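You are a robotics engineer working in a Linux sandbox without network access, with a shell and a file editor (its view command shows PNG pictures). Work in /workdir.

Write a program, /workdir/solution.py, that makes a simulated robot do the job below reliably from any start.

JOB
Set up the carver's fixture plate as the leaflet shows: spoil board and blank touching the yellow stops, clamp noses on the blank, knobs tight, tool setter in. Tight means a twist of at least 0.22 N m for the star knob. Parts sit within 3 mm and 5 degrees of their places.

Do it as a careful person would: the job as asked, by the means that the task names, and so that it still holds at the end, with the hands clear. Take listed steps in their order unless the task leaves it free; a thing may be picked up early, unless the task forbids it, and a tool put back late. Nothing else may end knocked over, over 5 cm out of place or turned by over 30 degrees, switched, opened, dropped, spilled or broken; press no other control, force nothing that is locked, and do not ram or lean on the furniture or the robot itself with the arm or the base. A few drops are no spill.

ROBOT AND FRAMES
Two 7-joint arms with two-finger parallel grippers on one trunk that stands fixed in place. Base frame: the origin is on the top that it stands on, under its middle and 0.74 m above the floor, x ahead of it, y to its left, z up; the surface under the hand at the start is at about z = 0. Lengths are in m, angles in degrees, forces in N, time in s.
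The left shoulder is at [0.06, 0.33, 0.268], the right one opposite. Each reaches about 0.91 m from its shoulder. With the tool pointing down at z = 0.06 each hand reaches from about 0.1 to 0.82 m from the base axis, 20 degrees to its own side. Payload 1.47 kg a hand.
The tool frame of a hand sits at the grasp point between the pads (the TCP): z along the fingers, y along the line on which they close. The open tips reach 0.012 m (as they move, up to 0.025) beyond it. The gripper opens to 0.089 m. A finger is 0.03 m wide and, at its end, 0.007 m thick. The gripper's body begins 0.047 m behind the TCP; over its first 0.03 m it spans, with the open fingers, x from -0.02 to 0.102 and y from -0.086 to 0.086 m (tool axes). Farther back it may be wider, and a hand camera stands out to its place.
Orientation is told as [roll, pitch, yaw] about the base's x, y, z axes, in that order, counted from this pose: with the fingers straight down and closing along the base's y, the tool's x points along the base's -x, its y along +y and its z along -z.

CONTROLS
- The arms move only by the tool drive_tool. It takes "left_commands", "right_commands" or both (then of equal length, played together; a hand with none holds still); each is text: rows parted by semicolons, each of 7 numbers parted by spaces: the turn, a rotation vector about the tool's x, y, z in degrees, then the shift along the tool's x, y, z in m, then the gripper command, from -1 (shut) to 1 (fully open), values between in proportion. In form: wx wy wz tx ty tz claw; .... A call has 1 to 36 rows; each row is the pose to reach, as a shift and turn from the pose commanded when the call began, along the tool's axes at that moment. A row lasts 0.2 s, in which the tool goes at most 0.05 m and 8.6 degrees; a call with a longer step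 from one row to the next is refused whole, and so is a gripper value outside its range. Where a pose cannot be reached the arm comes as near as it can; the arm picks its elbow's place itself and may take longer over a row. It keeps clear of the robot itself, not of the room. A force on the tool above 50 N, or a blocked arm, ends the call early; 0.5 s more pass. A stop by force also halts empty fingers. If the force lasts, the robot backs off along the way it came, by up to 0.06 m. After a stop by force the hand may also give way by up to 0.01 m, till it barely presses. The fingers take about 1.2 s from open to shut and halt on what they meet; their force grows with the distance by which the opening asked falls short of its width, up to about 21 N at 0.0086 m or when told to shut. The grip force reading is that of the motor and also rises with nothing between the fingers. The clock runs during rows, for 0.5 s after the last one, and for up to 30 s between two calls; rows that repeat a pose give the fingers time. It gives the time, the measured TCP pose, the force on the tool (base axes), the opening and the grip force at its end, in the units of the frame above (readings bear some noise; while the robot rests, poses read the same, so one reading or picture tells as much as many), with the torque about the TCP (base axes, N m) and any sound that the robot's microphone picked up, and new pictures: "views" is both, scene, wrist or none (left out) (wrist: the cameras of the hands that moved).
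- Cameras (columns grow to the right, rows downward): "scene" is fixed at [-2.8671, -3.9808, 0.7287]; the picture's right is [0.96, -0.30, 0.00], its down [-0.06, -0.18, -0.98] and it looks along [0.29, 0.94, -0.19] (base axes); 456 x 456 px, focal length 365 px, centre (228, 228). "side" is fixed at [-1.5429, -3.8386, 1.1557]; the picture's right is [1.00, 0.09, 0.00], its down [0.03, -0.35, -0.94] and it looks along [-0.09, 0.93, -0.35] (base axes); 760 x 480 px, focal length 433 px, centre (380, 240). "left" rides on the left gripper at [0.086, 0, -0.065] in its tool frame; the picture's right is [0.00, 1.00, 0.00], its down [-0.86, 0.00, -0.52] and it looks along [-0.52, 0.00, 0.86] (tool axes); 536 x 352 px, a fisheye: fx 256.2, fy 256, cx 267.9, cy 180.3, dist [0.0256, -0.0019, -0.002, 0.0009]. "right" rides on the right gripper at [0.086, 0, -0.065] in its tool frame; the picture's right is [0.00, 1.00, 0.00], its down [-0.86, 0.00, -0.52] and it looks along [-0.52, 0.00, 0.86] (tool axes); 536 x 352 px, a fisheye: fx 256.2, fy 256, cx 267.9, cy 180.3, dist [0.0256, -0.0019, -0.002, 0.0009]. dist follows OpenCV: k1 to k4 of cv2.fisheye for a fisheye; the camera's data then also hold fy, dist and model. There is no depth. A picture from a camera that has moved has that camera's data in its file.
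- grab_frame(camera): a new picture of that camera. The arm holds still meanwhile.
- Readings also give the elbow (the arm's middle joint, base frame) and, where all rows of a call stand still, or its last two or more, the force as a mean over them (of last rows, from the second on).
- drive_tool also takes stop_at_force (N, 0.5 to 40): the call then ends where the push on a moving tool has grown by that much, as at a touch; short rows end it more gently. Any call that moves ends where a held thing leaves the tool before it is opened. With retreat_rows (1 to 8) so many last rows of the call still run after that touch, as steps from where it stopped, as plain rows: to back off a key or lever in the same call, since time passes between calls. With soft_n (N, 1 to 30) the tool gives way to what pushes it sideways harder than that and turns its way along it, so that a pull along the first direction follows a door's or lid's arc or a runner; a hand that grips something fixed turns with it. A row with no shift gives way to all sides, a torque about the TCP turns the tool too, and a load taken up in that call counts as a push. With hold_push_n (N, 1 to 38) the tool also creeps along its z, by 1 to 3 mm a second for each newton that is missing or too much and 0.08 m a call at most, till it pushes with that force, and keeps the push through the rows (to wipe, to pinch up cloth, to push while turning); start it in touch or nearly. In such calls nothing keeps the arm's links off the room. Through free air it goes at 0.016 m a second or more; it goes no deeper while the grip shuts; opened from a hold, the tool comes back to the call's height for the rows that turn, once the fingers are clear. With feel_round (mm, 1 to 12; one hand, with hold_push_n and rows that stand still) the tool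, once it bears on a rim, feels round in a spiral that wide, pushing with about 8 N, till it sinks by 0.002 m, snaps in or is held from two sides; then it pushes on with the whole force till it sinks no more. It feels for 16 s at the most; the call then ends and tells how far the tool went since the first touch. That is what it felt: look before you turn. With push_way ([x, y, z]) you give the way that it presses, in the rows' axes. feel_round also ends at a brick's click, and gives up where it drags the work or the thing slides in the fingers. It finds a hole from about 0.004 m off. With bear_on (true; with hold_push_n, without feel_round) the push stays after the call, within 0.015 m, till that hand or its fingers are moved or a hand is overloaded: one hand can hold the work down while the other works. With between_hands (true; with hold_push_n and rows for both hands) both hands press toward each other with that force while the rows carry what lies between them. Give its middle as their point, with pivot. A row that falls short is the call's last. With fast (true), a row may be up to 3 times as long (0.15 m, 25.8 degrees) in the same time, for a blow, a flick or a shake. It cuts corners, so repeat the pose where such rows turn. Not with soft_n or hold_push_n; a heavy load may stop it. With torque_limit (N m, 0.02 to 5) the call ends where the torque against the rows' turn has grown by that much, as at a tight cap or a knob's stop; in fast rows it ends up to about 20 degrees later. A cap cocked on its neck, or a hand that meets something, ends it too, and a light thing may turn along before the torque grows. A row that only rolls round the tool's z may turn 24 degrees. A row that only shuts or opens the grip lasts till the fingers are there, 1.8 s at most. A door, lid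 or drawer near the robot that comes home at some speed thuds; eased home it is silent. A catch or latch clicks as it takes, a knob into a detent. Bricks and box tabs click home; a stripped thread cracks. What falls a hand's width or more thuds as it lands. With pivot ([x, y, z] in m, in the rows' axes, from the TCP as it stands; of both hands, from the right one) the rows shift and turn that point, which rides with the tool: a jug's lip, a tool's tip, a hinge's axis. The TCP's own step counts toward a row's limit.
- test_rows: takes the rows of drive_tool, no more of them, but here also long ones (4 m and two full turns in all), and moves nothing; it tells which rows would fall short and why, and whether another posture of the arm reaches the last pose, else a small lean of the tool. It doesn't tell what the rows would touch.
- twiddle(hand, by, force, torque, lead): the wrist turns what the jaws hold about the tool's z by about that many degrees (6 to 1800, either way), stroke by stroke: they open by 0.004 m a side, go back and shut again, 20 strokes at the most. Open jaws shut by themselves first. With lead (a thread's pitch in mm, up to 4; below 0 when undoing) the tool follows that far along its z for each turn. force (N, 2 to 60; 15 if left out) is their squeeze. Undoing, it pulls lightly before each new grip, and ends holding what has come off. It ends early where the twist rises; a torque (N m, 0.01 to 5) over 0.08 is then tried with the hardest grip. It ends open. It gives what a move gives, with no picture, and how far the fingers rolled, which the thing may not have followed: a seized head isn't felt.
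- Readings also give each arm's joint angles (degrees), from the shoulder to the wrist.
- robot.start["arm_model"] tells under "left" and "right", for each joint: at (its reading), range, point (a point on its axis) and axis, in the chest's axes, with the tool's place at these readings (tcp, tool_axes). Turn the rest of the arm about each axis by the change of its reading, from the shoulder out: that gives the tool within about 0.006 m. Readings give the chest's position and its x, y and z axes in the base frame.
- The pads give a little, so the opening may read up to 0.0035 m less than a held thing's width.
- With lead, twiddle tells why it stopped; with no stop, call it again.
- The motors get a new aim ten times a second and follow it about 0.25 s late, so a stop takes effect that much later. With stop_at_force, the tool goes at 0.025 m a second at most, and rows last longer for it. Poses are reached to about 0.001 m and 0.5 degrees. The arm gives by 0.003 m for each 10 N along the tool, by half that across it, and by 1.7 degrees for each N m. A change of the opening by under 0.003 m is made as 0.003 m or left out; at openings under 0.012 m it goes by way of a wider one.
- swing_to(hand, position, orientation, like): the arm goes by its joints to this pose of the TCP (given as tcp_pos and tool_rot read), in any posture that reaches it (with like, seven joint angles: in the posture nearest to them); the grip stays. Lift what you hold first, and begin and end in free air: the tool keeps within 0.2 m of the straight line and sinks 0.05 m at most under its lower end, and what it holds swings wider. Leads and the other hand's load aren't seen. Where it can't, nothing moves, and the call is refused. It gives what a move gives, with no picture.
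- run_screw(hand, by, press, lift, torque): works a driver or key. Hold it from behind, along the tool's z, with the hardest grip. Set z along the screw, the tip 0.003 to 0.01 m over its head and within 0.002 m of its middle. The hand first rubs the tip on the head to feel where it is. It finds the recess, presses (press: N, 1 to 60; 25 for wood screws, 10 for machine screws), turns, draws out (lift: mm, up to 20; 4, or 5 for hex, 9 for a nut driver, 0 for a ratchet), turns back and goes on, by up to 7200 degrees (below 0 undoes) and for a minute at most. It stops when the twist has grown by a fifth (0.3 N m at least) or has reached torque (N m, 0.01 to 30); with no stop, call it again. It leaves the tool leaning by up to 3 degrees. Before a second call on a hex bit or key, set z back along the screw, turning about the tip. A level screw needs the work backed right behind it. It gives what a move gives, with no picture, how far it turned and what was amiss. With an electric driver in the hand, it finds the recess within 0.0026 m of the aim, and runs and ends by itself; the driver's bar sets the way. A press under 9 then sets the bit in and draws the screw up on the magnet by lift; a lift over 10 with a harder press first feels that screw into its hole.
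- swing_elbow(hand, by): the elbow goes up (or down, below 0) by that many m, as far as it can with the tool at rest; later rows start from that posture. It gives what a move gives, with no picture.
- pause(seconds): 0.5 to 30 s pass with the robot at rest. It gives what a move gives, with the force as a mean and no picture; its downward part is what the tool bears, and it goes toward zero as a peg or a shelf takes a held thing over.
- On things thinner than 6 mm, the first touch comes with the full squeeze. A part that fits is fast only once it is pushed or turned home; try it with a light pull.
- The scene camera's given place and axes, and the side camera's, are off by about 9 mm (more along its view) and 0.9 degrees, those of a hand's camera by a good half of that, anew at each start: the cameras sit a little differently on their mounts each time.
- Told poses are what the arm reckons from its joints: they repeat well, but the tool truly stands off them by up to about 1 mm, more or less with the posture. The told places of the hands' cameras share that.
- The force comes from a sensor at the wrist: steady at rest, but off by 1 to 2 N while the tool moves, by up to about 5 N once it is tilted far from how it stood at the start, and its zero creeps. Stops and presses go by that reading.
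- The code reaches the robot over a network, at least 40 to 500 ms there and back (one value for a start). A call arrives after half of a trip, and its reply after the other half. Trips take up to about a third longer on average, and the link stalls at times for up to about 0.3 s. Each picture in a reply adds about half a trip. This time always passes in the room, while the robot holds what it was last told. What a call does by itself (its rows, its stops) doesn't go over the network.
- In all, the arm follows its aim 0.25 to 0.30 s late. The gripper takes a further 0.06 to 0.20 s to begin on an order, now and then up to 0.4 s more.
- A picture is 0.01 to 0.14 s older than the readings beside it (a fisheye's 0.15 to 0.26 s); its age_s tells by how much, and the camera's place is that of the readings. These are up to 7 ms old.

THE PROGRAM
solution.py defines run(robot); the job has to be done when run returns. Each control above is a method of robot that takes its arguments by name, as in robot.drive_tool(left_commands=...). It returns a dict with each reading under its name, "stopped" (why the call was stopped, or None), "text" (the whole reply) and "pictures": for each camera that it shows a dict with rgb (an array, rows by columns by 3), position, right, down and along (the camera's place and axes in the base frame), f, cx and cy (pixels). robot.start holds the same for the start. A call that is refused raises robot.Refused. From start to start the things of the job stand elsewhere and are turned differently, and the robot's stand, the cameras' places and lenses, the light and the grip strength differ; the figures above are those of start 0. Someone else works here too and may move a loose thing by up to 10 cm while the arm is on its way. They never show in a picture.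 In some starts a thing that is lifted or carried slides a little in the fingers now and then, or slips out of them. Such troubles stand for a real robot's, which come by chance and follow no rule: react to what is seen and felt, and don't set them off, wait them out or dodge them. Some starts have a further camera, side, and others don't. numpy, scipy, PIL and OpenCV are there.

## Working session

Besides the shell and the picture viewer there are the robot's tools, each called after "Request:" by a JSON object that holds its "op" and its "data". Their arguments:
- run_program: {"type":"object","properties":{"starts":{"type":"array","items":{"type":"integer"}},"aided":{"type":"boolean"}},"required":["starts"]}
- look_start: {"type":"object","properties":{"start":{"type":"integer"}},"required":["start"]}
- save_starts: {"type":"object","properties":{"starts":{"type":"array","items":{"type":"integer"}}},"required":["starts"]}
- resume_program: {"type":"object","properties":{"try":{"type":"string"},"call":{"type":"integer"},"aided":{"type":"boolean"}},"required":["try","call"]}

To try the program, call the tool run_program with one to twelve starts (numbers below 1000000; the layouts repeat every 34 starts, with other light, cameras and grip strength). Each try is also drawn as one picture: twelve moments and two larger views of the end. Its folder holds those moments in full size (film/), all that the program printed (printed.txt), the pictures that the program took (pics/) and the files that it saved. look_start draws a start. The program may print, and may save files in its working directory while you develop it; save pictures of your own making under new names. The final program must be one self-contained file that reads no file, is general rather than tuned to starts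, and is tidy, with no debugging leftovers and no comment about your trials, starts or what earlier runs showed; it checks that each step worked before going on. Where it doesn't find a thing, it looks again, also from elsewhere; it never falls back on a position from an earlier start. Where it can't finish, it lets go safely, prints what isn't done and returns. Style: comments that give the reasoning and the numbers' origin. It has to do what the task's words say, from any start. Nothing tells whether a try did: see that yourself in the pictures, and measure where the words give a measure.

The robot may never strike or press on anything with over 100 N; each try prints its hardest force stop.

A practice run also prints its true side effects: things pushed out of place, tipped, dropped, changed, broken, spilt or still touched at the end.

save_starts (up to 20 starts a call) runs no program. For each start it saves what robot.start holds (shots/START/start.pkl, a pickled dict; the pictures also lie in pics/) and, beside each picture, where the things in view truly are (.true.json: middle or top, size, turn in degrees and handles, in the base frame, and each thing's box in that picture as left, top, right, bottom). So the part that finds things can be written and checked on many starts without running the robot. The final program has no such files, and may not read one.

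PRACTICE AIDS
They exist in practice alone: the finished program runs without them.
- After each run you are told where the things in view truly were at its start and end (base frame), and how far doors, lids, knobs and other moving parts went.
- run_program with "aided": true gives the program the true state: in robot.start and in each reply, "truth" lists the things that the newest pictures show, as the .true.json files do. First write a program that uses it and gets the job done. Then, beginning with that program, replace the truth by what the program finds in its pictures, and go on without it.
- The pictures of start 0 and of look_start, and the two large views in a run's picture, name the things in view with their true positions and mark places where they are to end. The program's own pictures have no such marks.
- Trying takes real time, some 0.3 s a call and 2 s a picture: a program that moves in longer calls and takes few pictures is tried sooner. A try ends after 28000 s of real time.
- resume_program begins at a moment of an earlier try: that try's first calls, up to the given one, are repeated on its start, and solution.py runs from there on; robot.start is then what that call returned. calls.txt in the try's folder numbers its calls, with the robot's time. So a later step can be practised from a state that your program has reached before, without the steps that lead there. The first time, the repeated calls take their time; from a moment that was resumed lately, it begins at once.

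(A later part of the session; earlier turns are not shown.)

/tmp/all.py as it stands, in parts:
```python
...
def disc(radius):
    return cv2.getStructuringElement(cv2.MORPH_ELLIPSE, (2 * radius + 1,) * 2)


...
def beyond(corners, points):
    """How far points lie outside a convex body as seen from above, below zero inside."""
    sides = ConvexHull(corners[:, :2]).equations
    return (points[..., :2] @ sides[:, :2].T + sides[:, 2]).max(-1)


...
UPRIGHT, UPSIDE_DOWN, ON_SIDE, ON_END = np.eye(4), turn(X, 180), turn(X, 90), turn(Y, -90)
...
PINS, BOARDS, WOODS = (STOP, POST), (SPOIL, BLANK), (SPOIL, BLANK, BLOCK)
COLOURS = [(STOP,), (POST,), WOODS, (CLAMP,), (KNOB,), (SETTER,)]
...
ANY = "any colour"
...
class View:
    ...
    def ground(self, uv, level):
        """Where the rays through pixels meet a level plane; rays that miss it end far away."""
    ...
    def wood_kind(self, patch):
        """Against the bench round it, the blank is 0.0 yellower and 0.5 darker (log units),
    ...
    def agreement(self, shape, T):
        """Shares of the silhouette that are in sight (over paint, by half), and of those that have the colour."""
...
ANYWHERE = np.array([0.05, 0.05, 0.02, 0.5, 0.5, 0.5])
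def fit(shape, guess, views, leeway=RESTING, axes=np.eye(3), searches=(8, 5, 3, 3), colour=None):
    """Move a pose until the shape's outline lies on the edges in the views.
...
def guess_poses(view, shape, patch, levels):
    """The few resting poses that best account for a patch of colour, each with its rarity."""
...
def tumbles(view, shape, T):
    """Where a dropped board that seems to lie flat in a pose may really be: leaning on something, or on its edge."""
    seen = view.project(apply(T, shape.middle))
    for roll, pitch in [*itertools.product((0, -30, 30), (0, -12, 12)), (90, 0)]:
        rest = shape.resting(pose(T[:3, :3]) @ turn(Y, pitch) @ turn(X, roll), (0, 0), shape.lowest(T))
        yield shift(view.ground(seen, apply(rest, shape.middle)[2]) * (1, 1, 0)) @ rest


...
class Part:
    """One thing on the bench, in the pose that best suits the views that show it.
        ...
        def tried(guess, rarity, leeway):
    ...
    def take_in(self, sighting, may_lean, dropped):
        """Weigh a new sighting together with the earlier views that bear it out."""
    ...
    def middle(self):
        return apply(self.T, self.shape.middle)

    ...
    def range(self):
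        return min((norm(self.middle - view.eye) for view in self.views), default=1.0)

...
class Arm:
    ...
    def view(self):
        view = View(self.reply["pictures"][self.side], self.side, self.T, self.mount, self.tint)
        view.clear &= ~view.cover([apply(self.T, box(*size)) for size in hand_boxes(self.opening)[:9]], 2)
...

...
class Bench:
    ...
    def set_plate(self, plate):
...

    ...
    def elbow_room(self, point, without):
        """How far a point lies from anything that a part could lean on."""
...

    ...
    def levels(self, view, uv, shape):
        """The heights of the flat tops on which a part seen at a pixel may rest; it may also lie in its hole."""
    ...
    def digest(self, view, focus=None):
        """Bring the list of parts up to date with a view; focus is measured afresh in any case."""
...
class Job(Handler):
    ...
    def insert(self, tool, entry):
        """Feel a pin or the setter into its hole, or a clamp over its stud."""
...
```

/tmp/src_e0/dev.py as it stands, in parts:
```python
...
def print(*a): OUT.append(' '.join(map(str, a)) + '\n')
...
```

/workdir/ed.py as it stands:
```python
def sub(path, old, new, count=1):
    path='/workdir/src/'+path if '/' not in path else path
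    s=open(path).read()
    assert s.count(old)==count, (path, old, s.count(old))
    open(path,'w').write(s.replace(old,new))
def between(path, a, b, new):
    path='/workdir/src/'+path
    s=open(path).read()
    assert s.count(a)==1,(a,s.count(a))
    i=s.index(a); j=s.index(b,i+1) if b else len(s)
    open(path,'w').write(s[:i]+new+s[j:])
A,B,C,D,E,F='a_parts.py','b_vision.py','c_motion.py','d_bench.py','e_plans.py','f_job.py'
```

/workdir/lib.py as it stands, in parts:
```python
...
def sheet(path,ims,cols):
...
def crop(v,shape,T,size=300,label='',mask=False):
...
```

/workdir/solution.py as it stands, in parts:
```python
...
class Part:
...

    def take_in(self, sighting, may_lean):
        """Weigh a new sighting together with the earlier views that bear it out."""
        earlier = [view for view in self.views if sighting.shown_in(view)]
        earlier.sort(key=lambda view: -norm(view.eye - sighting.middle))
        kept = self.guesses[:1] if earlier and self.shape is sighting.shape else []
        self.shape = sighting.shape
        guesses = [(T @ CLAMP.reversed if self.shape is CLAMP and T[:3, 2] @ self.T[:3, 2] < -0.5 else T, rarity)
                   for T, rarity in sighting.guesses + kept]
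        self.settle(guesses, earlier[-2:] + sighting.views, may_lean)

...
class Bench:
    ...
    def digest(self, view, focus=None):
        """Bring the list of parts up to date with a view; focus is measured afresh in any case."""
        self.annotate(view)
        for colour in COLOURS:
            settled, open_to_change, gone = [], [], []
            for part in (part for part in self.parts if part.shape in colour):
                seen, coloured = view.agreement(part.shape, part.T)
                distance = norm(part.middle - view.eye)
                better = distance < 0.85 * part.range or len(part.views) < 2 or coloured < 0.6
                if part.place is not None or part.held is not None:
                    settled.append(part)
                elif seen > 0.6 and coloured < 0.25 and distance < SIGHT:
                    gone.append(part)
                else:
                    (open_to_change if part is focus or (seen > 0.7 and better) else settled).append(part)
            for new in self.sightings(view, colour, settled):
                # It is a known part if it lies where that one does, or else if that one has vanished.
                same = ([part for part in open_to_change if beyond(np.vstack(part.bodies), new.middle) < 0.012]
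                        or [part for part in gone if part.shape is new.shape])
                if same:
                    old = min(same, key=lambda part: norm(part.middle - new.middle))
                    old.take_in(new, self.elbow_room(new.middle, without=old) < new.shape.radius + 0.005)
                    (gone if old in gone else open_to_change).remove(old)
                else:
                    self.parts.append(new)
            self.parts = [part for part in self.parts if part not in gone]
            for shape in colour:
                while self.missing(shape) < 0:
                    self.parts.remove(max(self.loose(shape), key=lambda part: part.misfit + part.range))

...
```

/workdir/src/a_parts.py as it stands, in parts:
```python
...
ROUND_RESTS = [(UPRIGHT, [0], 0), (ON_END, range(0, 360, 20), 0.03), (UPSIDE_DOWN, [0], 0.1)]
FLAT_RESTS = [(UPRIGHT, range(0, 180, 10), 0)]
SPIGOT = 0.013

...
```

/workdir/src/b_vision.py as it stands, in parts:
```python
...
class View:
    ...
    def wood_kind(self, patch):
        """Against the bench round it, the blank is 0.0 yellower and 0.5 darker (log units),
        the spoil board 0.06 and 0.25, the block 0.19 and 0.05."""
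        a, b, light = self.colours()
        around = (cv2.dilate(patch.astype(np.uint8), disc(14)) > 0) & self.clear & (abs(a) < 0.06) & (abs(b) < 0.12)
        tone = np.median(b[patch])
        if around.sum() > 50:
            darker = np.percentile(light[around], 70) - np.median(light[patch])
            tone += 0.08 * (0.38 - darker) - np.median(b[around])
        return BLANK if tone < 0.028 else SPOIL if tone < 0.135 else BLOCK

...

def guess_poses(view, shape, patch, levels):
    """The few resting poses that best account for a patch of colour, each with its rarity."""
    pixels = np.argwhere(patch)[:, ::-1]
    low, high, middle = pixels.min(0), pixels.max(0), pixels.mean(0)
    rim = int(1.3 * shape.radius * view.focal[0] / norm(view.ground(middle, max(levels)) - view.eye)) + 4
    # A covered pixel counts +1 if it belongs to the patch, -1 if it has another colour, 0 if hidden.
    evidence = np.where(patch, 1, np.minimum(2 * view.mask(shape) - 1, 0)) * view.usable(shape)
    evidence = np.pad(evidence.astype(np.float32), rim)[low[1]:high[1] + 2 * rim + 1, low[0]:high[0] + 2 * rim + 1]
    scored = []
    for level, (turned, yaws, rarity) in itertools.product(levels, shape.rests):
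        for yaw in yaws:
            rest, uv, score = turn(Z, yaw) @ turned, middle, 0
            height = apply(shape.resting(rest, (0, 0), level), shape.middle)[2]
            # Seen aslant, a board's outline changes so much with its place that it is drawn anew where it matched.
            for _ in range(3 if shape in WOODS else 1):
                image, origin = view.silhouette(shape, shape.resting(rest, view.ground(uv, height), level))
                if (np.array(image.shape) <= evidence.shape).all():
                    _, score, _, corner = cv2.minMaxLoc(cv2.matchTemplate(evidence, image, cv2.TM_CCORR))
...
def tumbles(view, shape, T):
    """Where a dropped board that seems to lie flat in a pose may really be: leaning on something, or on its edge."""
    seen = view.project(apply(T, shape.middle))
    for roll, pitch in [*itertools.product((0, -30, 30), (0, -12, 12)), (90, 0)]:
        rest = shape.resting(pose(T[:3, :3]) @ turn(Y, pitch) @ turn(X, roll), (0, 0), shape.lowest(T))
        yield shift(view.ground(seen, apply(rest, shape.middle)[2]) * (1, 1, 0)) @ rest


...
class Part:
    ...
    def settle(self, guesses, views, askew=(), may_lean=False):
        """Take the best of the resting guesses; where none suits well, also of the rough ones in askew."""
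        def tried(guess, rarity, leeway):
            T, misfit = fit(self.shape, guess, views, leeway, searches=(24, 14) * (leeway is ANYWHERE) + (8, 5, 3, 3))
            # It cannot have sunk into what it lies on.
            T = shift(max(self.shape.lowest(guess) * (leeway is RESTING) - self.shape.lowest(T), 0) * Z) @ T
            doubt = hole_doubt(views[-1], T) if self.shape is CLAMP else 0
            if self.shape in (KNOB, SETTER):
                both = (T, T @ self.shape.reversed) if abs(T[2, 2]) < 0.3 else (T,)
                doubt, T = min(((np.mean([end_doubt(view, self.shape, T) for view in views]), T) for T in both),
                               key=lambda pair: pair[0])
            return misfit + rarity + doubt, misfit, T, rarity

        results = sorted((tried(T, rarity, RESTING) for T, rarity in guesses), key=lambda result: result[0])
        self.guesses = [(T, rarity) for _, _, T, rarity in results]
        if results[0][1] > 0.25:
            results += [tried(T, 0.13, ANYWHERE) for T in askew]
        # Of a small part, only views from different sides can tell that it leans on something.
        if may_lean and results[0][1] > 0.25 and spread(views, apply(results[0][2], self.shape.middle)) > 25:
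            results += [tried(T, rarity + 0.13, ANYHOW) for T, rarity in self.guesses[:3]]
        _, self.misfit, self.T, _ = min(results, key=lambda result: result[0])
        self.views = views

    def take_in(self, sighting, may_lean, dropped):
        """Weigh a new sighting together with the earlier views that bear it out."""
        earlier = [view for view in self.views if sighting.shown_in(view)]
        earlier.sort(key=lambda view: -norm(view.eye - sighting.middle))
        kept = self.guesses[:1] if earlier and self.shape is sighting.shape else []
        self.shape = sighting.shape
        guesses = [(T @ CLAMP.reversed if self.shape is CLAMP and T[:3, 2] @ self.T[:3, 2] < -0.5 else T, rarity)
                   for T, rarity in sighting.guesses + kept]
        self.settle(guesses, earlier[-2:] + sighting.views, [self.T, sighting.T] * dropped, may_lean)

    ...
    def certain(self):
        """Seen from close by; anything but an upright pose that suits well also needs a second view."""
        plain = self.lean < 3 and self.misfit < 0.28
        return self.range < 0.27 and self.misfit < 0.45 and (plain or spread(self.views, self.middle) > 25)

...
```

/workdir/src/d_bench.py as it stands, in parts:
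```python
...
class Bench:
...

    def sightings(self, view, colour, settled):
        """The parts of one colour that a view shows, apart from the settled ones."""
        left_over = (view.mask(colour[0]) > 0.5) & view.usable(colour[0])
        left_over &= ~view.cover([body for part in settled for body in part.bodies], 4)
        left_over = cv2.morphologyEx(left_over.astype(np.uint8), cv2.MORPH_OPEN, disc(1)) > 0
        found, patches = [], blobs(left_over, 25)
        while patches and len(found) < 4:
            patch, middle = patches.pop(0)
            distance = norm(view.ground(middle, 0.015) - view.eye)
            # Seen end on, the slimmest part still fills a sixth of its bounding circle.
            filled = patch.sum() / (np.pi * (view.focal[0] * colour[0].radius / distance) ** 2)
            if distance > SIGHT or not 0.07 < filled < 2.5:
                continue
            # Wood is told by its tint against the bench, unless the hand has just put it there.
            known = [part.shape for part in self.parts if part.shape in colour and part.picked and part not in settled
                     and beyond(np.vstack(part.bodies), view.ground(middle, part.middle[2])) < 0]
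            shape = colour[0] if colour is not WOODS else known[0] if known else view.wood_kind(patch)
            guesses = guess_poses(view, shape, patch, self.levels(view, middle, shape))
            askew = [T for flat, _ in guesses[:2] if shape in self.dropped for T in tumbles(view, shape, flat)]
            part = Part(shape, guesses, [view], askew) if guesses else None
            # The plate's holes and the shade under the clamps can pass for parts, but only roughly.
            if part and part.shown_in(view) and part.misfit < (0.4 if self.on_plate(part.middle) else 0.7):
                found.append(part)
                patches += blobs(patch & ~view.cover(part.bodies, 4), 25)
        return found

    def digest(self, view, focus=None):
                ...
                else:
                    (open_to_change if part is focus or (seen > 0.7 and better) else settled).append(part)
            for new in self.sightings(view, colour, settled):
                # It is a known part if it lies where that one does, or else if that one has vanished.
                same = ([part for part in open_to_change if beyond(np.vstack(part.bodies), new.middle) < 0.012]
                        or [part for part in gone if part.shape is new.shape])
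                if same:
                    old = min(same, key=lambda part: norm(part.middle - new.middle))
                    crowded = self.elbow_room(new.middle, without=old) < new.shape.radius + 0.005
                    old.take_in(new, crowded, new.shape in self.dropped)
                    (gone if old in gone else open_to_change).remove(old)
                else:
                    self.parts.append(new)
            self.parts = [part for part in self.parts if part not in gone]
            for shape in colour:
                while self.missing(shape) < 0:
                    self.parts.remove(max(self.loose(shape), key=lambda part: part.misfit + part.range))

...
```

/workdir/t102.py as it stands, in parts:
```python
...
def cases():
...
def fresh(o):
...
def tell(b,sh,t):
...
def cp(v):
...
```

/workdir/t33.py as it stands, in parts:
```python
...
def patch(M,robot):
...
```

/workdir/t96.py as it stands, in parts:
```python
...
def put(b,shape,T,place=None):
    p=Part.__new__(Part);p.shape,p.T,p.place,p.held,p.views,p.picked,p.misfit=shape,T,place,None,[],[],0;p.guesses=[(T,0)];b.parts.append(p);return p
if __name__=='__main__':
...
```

View /workdir/v/p.png

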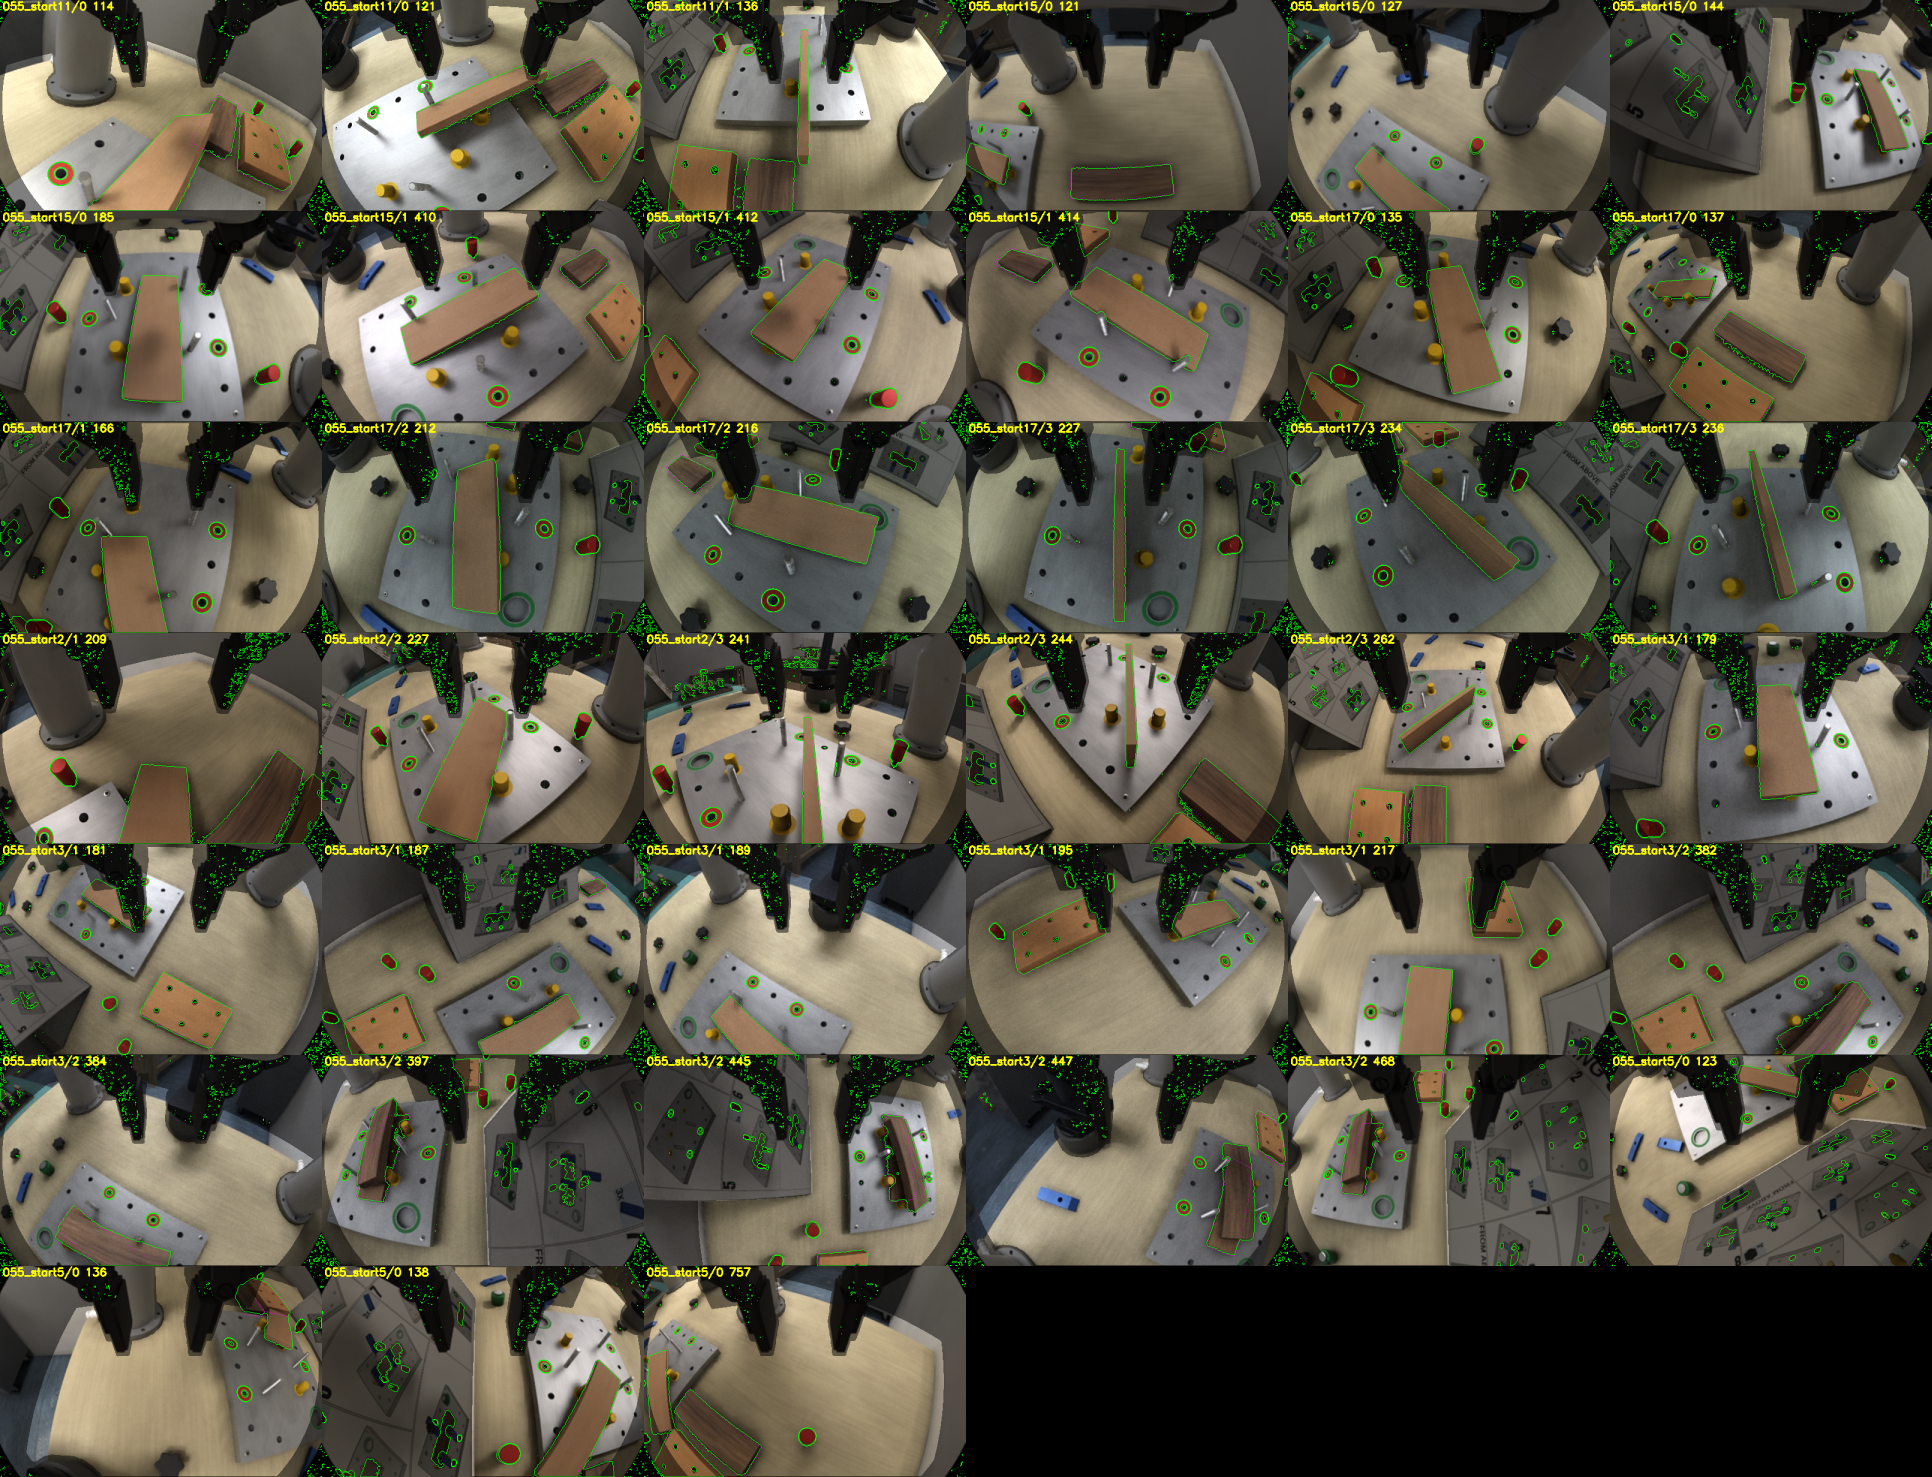

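```bash
cd /workdir && cat > /tmp/e.py <<'E'
import sys; sys.path.insert(0,'/workdir')
from ed import *
sub(B,'''    for roll, pitch in [*itertools.product((0, -30, 30), (0, -12, 12)), (90, 0)]:
''','''    for roll, pitch in itertools.product((0, -30, 30), (0, -12, 12)):
''')
sub(B,'''"""Where a dropped board that seems to lie flat in a pose may really be: leaning on something, or on its edge."""''',
'''"""Where a dropped board that seems to rest in a pose may really be, leaning on something."""''')
sub(B,'''def guess_poses(view, shape, patch, levels):''','''def guess_poses(view, shape, patch, levels, rests):''')
sub(B,'''itertools.product(levels, shape.rests):''','''itertools.product(levels, rests):''')
sub(B,'''        if results[0][1] > 0.25:
            results += [tried(T, 0.13, ANYWHERE) for T in askew]
''','''        results += [tried(T, 0.08, ANYWHERE) for T in askew]
''')
sub(B,'''        self.views = views

''','''        self.views, self.dropped = views, bool(askew)

''')
sub(B,'''        plain = self.lean < 3 and self.misfit < 0.28
''','''        plain = self.lean < 3 and self.misfit < 0.28 and not self.dropped
''')
sub(B,'''    def take_in(self, sighting, may_lean, dropped):''','''    def take_in(self, sighting, may_lean):''')
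sub(B,'''[self.T, sighting.T] * dropped, may_lean)''','''[self.T, sighting.T] * sighting.dropped, may_lean)''')
sub(D,'''                    crowded = self.elbow_room(new.middle, without=old) < new.shape.radius + 0.005
                    old.take_in(new, crowded, new.shape in self.dropped)
''','''                    old.take_in(new, self.elbow_room(new.middle, without=old) < new.shape.radius + 0.005)
''')
sub(A,'''FLAT_RESTS = [(UPRIGHT, range(0, 180, 10), 0)]
''','''FLAT_RESTS, EDGE_RESTS = [(UPRIGHT, range(0, 180, 10), 0)], [(ON_SIDE, range(0, 180, 10), 0.05)]
''')
between(D,'''            # Wood is told by its tint''','''            # The plate's holes''','''            shape = self.which_wood(view, patch, middle, settled) if colour is WOODS else colour[0]
            dropped = shape in self.dropped
            guesses = guess_poses(view, shape, patch, self.levels(view, middle, shape),
                                  shape.rests + EDGE_RESTS * dropped)
            askew = [T for rest, _ in guesses[:2 * dropped] for T in tumbles(view, shape, rest)]
            part = Part(shape, guesses, [view], askew) if guesses else None
''')
sub(D,'''    def sightings(self, view, colour, settled):''','''    def which_wood(self, view, patch, middle, settled):
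        """Wood is told by its tint against the bench, unless the hand has put it there or dropped it on the plate."""
        known = [part.shape for part in self.parts if part.shape in WOODS and part.picked and part not in settled
                 and beyond(np.vstack(part.bodies), view.ground(middle, part.middle[2])) < 0]
        if view.on_bench[patch].mean() < 0.7:
            known += [shape for shape in BOARDS if shape in self.dropped - {part.shape for part in settled}]
        return known[0] if known else view.wood_kind(patch)

    def sightings(self, view, colour, settled):''')
sub(B,'''        around = (cv2.dilate(patch.astype(np.uint8), disc(14)) > 0) & self.clear & (abs(a) < 0.06) & (abs(b) < 0.12)
''','''        around = (cv2.dilate(patch.astype(np.uint8), disc(14)) > 0) & self.clear & self.on_bench
        around &= (abs(a) < 0.06) & (abs(b) < 0.12)
''')
sub('/workdir/t96.py','p.guesses=[(T,0)];','p.guesses=[(T,0)];p.dropped=False;')
E
python3 /tmp/e.py; export OMP_NUM_THREADS=1; time python3 t102.py | cut -c1-175
```

```text
== 055_start11/0 spoil board [0.263, 0.261, 0.037] 34
   114 1.7s NONE                                                                     | NONE ['blank', 'post ']
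   119 0.5s ok  err [-0.5 -0.5 -0.4] lean 35/34 misfit 0.12 range 0.20 n1            | ok  err [-0.5 -0.5 -0.4] lean 35/34 misfit 0.12 range 0.20 n1 
   121 1.1s ok  err [-0.7 -0.4 -0.7] lean 35/34 misfit 0.14 range 0.20 n1            | ok  err [-0.5 -0.3 -0.4] lean 35/34 misfit 0.13 range 0.20 n2 
   124 0.6s ok  err [ 1.1 -0.6 -2.2] lean 33/34 misfit 0.12 range 0.20 n1            | ok  err [-0.2 -0.3  0. ] lean 35/34 misfit 0.13 range 0.20 n3 
   127 0.9s BAD err [-0.7 -1.2 -2. ] lean 43/34 misfit 0.27 range 0.20 n1            | ok  err [-0.4 -0.4 -0.6] lean 35/34 misfit 0.17 range 0.20 n3 
== 055_start11/1 spoil board [0.265, 0.26, 0.046] 90
   136 0.4s ok  err [-0.5  0.6  0. ] lean 90/90 misfit 0.08 range 0.19 n1            | ok  err [-0.5  0.6  0. ] lean 90/90 misfit 0.08 range 0.19 n1 
   142 0.5s ok  err [-0.1  0.3  0.1] lean 90/90 misfit 0.12 range 0.19 n1            | ok  err [-0.2  0.3  0.3] lean 90/90 misfit 0.10 range 0.19 n2 
   144 1.6s ok  err [-0.7  0.3  0. ] lean 90/90 misfit 0.18 range 0.19 n1            | ok  err [-0.6  0.4  0.3] lean 90/90 misfit 0.13 range 0.19 n3 ['post ', 'spoil']
   146 1.1s ok  err [-0.2  0.3  0. ] lean 90/90 misfit 0.16 range 0.19 n1            | ok  err [-0.3  0.3  0.1] lean 90/90 misfit 0.15 range 0.19 n3 ['post ', 'spoil']
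== 055_start15/0 spoil board [0.323, 0.217, 0.036] 8
   119 0.5s ok  err [-0.2 -0.2 -0.9] lean 9/8 misfit 0.09 range 0.19 n1              | ok  err [-0.2 -0.2 -0.9] lean 9/8 misfit 0.09 range 0.19 n1 
   121 0.3s BAD err [-2.9 -1.9 -2.5] lean 9/8 misfit 0.09 range 0.41 n1              | ok  err [-1.6 -0.8 -1.5] lean 10/8 misfit 0.21 range 0.19 n2 
   127 0.3s BAD err [ 1.1 -7.3 -9.5] lean 9/8 misfit 0.05 range 0.28 n1              | ok  err [-0.7 -1.   0.8] lean 8/8 misfit 0.10 range 0.18 n3 
   142 0.4s BAD err [ 4.9  2.  -5.2] lean 8/8 misfit 0.18 range 0.33 n1              | ok  err [ 0.  -0.7 -0.1] lean 8/8 misfit 0.14 range 0.18 n3 
   144 0.6s BAD err [-2.6  0.7 -3.2] lean 8/8 misfit 0.17 range 0.31 n1              | ok  err [-0.3  0.4 -0.8] lean 9/8 misfit 0.18 range 0.19 n3 
   182 0.4s ok  err [-0.4  0.5 -1.9] lean 9/8 misfit 0.07 range 0.26 n1              | ok  err [-0.  -0.3 -0.2] lean 9/8 misfit 0.10 range 0.19 n3 
   185 0.5s ok  err [-0.1 -1.3 -1.9] lean 8/8 misfit 0.09 range 0.19 n1              | ok  err [-0.1 -0.7 -0.4] lean 9/8 misfit 0.09 range 0.18 n3 
== 055_start15/1 spoil board [0.318, 0.216, 0.035] 8
   405 0.5s ok  err [ 0.5 -0.2 -1.5] lean 8/8 misfit 0.04 range 0.19 n1              | ok  err [ 0.5 -0.2 -1.5] lean 8/8 misfit 0.04 range 0.19 n1 
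   410 0.6s ok  err [ 0.2 -1.1 -0.4] lean 8/8 misfit 0.13 range 0.19 n1              | ok  err [ 0.3 -0.8 -0.3] lean 8/8 misfit 0.09 range 0.19 n2 
   412 0.3s ok  err [ 1.2 -1.2 -1.4] lean 8/8 misfit 0.17 range 0.21 n1              | ok  err [ 0.5 -0.7 -0.3] lean 8/8 misfit 0.12 range 0.19 n3 
   414 0.6s ok  err [ 0.9 -0.7 -1. ] lean 8/8 misfit 0.11 range 0.19 n1              | ok  err [ 0.5 -0.8 -0.5] lean 8/8 misfit 0.10 range 0.19 n3 
== 055_start17/0 spoil board [0.321, -0.057, 0.023] 0
   135 0.5s ok  err [-0.6  0.5  0. ] lean 0/0 misfit 0.14 range 0.20 n1              | ok  err [-0.6  0.5  0. ] lean 0/0 misfit 0.14 range 0.20 n1 
   137 0.7s ok  err [-0.6  1.2  0. ] lean 0/0 misfit 0.29 range 0.41 n1              | ok  err [-0.7  0.8  0.1] lean 0/0 misfit 0.22 range 0.20 n2 
   144 0.4s ok  err [-0.2  1.   0. ] lean 0/0 misfit 0.21 range 0.35 n1              | ok  err [-0.5  0.8  0.1] lean 0/0 misfit 0.21 range 0.20 n3 
   147 0.6s ok  err [-0.6 -0.2  0.1] lean 0/0 misfit 0.07 range 0.17 n1              | ok  err [-0.7  0.2  0.3] lean 0/0 misfit 0.14 range 0.17 n3 
== 055_start17/1 spoil board [0.31, -0.021, 0.035] 153
   166 0.3s BAD err [ 2.2 -1.4 -6. ] lean 27/27 misfit 0.05 range 0.18 n1            | BAD err [ 2.2 -1.4 -6. ] lean 27/27 misfit 0.05 range 0.18 n1 
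   168 0.4s ok  err [-0.4  0.1 -1.7] lean 30/27 misfit 0.09 range 0.30 n1            | ok  err [-0.4  0.  -1.8] lean 31/27 misfit 0.10 range 0.17 n2 
   171 0.5s ok  err [ 0.9 -1.5 -2.1] lean 28/27 misfit 0.12 range 0.22 n1            | ok  err [ 0.4 -0.8 -1.1] lean 29/27 misfit 0.10 range 0.17 n3 
== 055_start17/2 spoil board [0.334, -0.127, 0.035] 153
   207 0.3s ok  err [ 0.2  0.2 -1.6] lean 29/27 misfit 0.16 range 0.21 n1            | ok  err [ 0.2  0.2 -1.6] lean 29/27 misfit 0.16 range 0.21 n1 
   212 0.5s ok  err [-0.2  0.3 -1.9] lean 28/27 misfit 0.07 range 0.18 n1            | ok  err [-0.3  0.5 -1.3] lean 29/27 misfit 0.13 range 0.18 n2 
   216 0.5s ok  err [ 0.6  0.6 -1.1] lean 26/27 misfit 0.06 range 0.18 n1            | ok  err [ 0.2  0.8 -0.6] lean 28/27 misfit 0.11 range 0.17 n3 
   218 0.6s ok  err [-1.   0.5 -1.3] lean 28/27 misfit 0.06 range 0.18 n1            | ok  err [-0.4  0.5 -0.3] lean 28/27 misfit 0.07 range 0.17 n3 
== 055_start17/3 spoil board [0.336, -0.128, 0.046] 90
   227 0.5s ok  err [-1.3 -0.3  0.1] lean 90/90 misfit 0.12 range 0.17 n1            | ok  err [-1.3 -0.3  0.1] lean 90/90 misfit 0.12 range 0.17 n1 
   232 0.6s ok  err [-1.1 -0.1  0.1] lean 90/90 misfit 0.21 range 0.17 n1            | ok  err [-1.2 -0.3  0.1] lean 90/90 misfit 0.15 range 0.17 n2 
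   234 1.4s ok  err [-0.9  0.   0.1] lean 90/90 misfit 0.07 range 0.17 n1            | ok  err [-1.  -0.1  0.2] lean 90/90 misfit 0.13 range 0.17 n3 
   236 0.6s ok  err [-0.8 -0.1  0.1] lean 90/90 misfit 0.06 range 0.17 n1            | ok  err [-0.8 -0.1  0.2] lean 90/90 misfit 0.08 range 0.17 n3 
== 055_start2/0 spoil board [0.356, 0.364, 0.023] 0
   150 1.0s BAD err [ -1.3  -4.1 -18. ] lean 0/0 misfit 0.44 range 0.21 n1           | BAD err [ -1.3  -4.1 -18. ] lean 0/0 misfit 0.44 range 0.21 n1 
   152 0.9s ok  err [-0.3 -0.9 -1.7] lean 1/0 misfit 0.28 range 0.20 n1              | ok  err [-0.1 -1.  -1.1] lean 1/0 misfit 0.29 range 0.20 n2 
   157 0.7s ok  err [-0.7 -0.1 -1.7] lean 0/0 misfit 0.32 range 0.17 n1              | ok  err [ 0. -1. -1.] lean 1/0 misfit 0.30 range 0.17 n3 
   159 0.9s BAD err [-11.   -3.8 -17.8] lean 0/0 misfit 0.54 range 0.21 n1           | ok  err [ 0.1 -1.1 -1. ] lean 1/0 misfit 0.30 range 0.17 n3 
== 055_start2/1 spoil board [0.3, 0.346, 0.031] 17
   175 1.1s ok  err [ 0.2 -1.3 -0.7] lean 16/17 misfit 0.10 range 0.18 n1            | ok  err [ 0.2 -1.3 -0.7] lean 16/17 misfit 0.10 range 0.18 n1 
   177 0.7s ok  err [ 0.1 -2.1  0.3] lean 17/17 misfit 0.21 range 0.30 n1            | ok  err [ 0.2 -1.5 -0.8] lean 16/17 misfit 0.16 range 0.18 n2 
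   181 0.6s ok  err [ 1.3 -1.7  0.4] lean 17/17 misfit 0.11 range 0.36 n1            | ok  err [ 0.7 -1.5 -0.1] lean 16/17 misfit 0.15 range 0.18 n3 
   191 0.7s ok  err [-2.6 -1.7 -0.7] lean 16/17 misfit 0.08 range 0.27 n1            | ok  err [-0.4 -1.  -0.5] lean 16/17 misfit 0.14 range 0.18 n3 
   193 0.6s BAD err [-7.4 -2.8 -0.8] lean 16/17 misfit 0.15 range 0.34 n1            | ok  err [-0.3 -1.1 -0.4] lean 17/17 misfit 0.13 range 0.18 n3 
   206 0.6s ok  err [-0.4  1.5 -0.1] lean 17/17 misfit 0.20 range 0.23 n1            | ok  err [-0.5 -0.3 -0.1] lean 17/17 misfit 0.18 range 0.18 n3 
   209 0.5s NONE                                                                     | ok  err [-0.5 -0.3 -0.1] lean 17/17 misfit 0.18 range 0.18 n3 
== 055_start2/2 spoil board [0.338, 0.252, 0.036] 150
   227 0.4s ok  err [-0.7 -1.7 -2.2] lean 29/30 misfit 0.18 range 0.18 n1            | ok  err [-0.7 -1.7 -2.2] lean 29/30 misfit 0.18 range 0.18 n1 
   229 0.4s ok  err [ 0.2 -0.9 -0.3] lean 30/30 misfit 0.21 range 0.32 n1            | ok  err [-0.5 -2.  -2.3] lean 30/30 misfit 0.20 range 0.18 n2 
   232 1.4s NONE                                                                     | ok  err [-0.5 -2.  -2.3] lean 30/30 misfit 0.20 range 0.18 n2 
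== 055_start2/3 spoil board [0.338, 0.251, 0.046] 90
   241 1.1s NONE                                                                     | NONE ['blank', 'post ']
   244 0.8s ok  err [-0.  -1.8  0.1] lean 90/90 misfit 0.09 range 0.20 n1            | ok  err [-0.  -1.8  0.1] lean 90/90 misfit 0.09 range 0.20 n1 
   248 0.5s ok  err [-0.  -1.3  0.1] lean 90/90 misfit 0.07 range 0.28 n1            | ok  err [-0.2 -1.6  0. ] lean 90/90 misfit 0.08 range 0.20 n2 
   256 0.4s ok  err [-0.3 -2.2  0. ] lean 90/90 misfit 0.15 range 0.37 n1            | ok  err [-0.2 -1.9  0.1] lean 90/90 misfit 0.10 range 0.20 n3 
   258 0.9s ok  err [0.8 0.7 0. ] lean 90/90 misfit 0.07 range 0.15 n1               | ok  err [-0.8 -1.1  0.2] lean 90/90 misfit 0.11 range 0.15 n3 
   262 0.5s ok  err [ 0.3 -0.5  0.1] lean 90/90 misfit 0.05 range 0.29 n1            | ok  err [ 0.1 -0.9  0.4] lean 90/90 misfit 0.10 range 0.15 n3 
   290 0.8s ok  err [ 0.4 -1.2  0. ] lean 90/90 misfit 0.04 range 0.28 n1            | ok  err [ 0.2 -1.2  0.5] lean 90/90 misfit 0.09 range 0.15 n3 
== 055_start3/0 spoil board [0.357, 0.166, 0.016] 18
   135 0.7s BAD err [  2.3  -1.3 -10.8] lean 0/18 misfit 0.20 range 0.22 n1          | BAD err [  2.3  -1.3 -10.8] lean 0/18 misfit 0.20 range 0.22 n1 
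   138 0.7s BAD err [-6.2 -5.8 17.2] lean 38/18 misfit 0.26 range 0.28 n1            | ok  err [0.8 0.1 1.3] lean 20/18 misfit 0.22 range 0.21 n2 
   160 0.6s BAD err [ 5.4 -1.   3.8] lean 17/18 misfit 0.22 range 0.30 n1            | ok  err [ 0.5 -0.3  0.5] lean 17/18 misfit 0.23 range 0.21 n3 
== 055_start3/1 spoil board [0.329, 0.018, 0.036] 8
   179 0.4s ok  err [ 0.1  0.2 -1.9] lean 8/8 misfit 0.04 range 0.20 n1              | ok  err [ 0.1  0.2 -1.9] lean 8/8 misfit 0.04 range 0.20 n1 
   181 0.3s NONE                                                                     | ok  err [ 0.1  0.2 -1.9] lean 8/8 misfit 0.04 range 0.20 n1 
   187 0.4s BAD err [-0.9 -0.5 -4.8] lean 7/8 misfit 0.05 range 0.27 n1              | ok  err [-0.4 -0.2 -2.5] lean 8/8 misfit 0.05 range 0.20 n2 
   189 0.3s BAD err [  2.4  -4.9 -10.7] lean 10/8 misfit 0.02 range 0.27 n1          | ok  err [ 0.6  0.3 -1.5] lean 8/8 misfit 0.06 range 0.20 n3 
   195 0.4s BAD err [ 2.6 -3.3 -4.1] lean 8/8 misfit 0.13 range 0.31 n1              | ok  err [ 0.6  0.5 -0.2] lean 8/8 misfit 0.10 range 0.19 n3 
   205 0.4s ok  err [ 0.4 -1.6 -0.1] lean 8/8 misfit 0.21 range 0.30 n1              | ok  err [-0.4 -0.2 -1.5] lean 8/8 misfit 0.14 range 0.20 n3 
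   217 0.3s ok  err [-0.6  0.6 -3.1] lean 8/8 misfit 0.02 range 0.20 n1              | ok  err [-0.4  0.1 -2.2] lean 8/8 misfit 0.05 range 0.20 n3 
== 055_start3/2 blank [0.323, 0.016, 0.044] 16
   373 0.9s ok  err [ 0.5  1.  -1.1] lean 17/16 misfit 0.34 range 0.18 n1            | ok  err [ 0.5  1.  -1.1] lean 17/16 misfit 0.34 range 0.18 n1 
   382 0.1s NONE                                                                     | ok  err [ 0.5  1.  -1.1] lean 17/16 misfit 0.34 range 0.18 n1 
   384 0.0s NONE                                                                     | ok  err [ 0.5  1.  -1.1] lean 17/16 misfit 0.34 range 0.18 n1 
   397 0.4s NONE                                                                     | ok  err [ 0.5  1.  -1.1] lean 17/16 misfit 0.34 range 0.18 n1 
   445 0.5s NONE                                                                     | ok  err [ 0.5  1.  -1.1] lean 17/16 misfit 0.34 range 0.18 n1 
   447 0.4s NONE                                                                     | ok  err [ 0.5  1.  -1.1] lean 17/16 misfit 0.34 range 0.18 n1 
   468 0.4s NONE                                                                     | ok  err [ 0.5  1.  -1.1] lean 17/16 misfit 0.34 range 0.18 n1 
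== 055_start5/0 spoil board [0.38, 0.296, 0.035] 15
   113 0.8s ok  err [ 0.6  1.3 -1.4] lean 16/15 misfit 0.21 range 0.17 n1            | ok  err [ 0.6  1.3 -1.4] lean 16/15 misfit 0.21 range 0.17 n1 
   123 0.4s BAD err [  9.3 -12.1  21.1] lean 19/15 misfit 0.15 range 0.33 n1         | ok  err [-0.6  1.   0.1] lean 15/15 misfit 0.21 range 0.17 n2 
   130 0.3s BAD err [-25.5   3.3  12. ] lean 11/15 misfit 0.29 range 0.37 n1         | ok  err [-0.6  0.6 -0.7] lean 15/15 misfit 0.25 range 0.17 n3 
   136 0.3s NONE                                                                     | ok  err [-0.6  0.6 -0.7] lean 15/15 misfit 0.25 range 0.17 n3 
   138 0.4s ok  err [-0.7  1.7 -1.4] lean 16/15 misfit 0.17 range 0.23 n1            | ok  err [-0.7  0.9 -0.5] lean 15/15 misfit 0.21 range 0.17 n3 
   177 0.7s BAD err [-0.4  3.  -3.2] lean 15/15 misfit 0.27 range 0.28 n1            | ok  err [ 0.   1.2 -0.6] lean 15/15 misfit 0.25 range 0.17 n3 
   757 0.4s BAD err [-3.8  3.2  1.6] lean 15/15 misfit 0.33 range 0.38 n1            | ok  err [-0.9  0.4 -0.5] lean 15/15 misfit 0.27 range 0.17 n3 
[(('one', False), 31), (('one', np.True_), 49), (('seq', False), 5), (('seq', np.True_), 75)]
real	1m46.287s
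user	1m45.164s
sys	0m0.799s
```

```bash
cd /workdir && cat > t104.py <<'E'
from t102 import *
lib.COLOURS[:]=[WOODS]
init=Part.__init__;ims=[]
for o in cases():
    if not any(a in o['id'] for a in sys.argv[1:]):continue
    for i,v,p in o['views']:
        b,sh=fresh(o);b.set_plate(p);v=cp(v);made=[]
        def spy(s,*a):
            init(s,*a);made.append(s)
        Part.__init__=spy
        b.digest(v);ok,s=tell(b,sh,o['t'])
        for q in made:
            if q.shape is sh:print(o['id'],i,s[:4],'err',np.round((q.middle-o['t']['centre'])*1000,1),'lean %.0f misfit %.2f'%(q.lean,q.misfit),'agree %.2f %.2f'%v.agreement(sh,q.T),'ANY %.2f'%fit(sh,q.T,[v],ANYWHERE,searches=(3,3),colour=ANY)[1])
        qs=[q for q in made if q.shape is sh]
        if qs:ims.append(crop(v,sh,qs[0].T,400,f"{o['id']} {i}"))
sheet('v/p.png',ims,4)
E
export OMP_NUM_THREADS=1; time python3 t104.py start3/2 start2/2 start11/0
```

```text
055_start11/0 114 NONE err [  8.9 -58.5  35.1] lean 35 misfit 0.23 agree 0.32 0.79 ANY 0.23
055_start11/0 119 ok   err [-0.5 -0.5 -0.4] lean 35 misfit 0.12 agree 1.00 0.99 ANY 0.09
055_start11/0 121 ok   err [-0.7 -0.4 -0.7] lean 145 misfit 0.14 agree 0.95 0.98 ANY 0.07
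055_start11/0 124 ok   err [ 1.1 -0.6 -2.2] lean 33 misfit 0.12 agree 0.96 0.98 ANY 0.05
055_start11/0 127 BAD  err [-0.7 -1.2 -2. ] lean 43 misfit 0.27 agree 1.00 1.00 ANY 0.19
055_start2/2 227 ok   err [-0.7 -1.7 -2.2] lean 29 misfit 0.18 agree 1.00 0.99 ANY 0.18
055_start2/2 229 ok   err [ 0.2 -0.9 -0.3] lean 30 misfit 0.21 agree 0.96 0.97 ANY 0.26
055_start2/2 232 NONE err [-3.  -2.3 -2.3] lean 30 misfit 0.10 agree 0.57 1.00 ANY 0.10
055_start3/2 373 ok   err [ 0.5  1.  -1.1] lean 17 misfit 0.34 agree 0.99 0.99 ANY 0.13
055_start3/2 397 NONE err [ 12.2 -20.8   8.1] lean 19 misfit 0.53 agree 1.00 0.97 ANY 0.33
055_start3/2 445 NONE err [ 9.9 -3.   7.6] lean 18 misfit 0.45 agree 1.00 0.96 ANY 0.17
055_start3/2 447 NONE err [-18.5  -4.7  20.7] lean 155 misfit 0.53 agree 1.00 0.90 ANY 0.42
055_start3/2 468 NONE err [-11.9  18.8 -17. ] lean 0 misfit 0.61 agree 1.00 0.96 ANY 0.21
real	0m11.460s
user	0m11.189s
sys	0m0.205s
```

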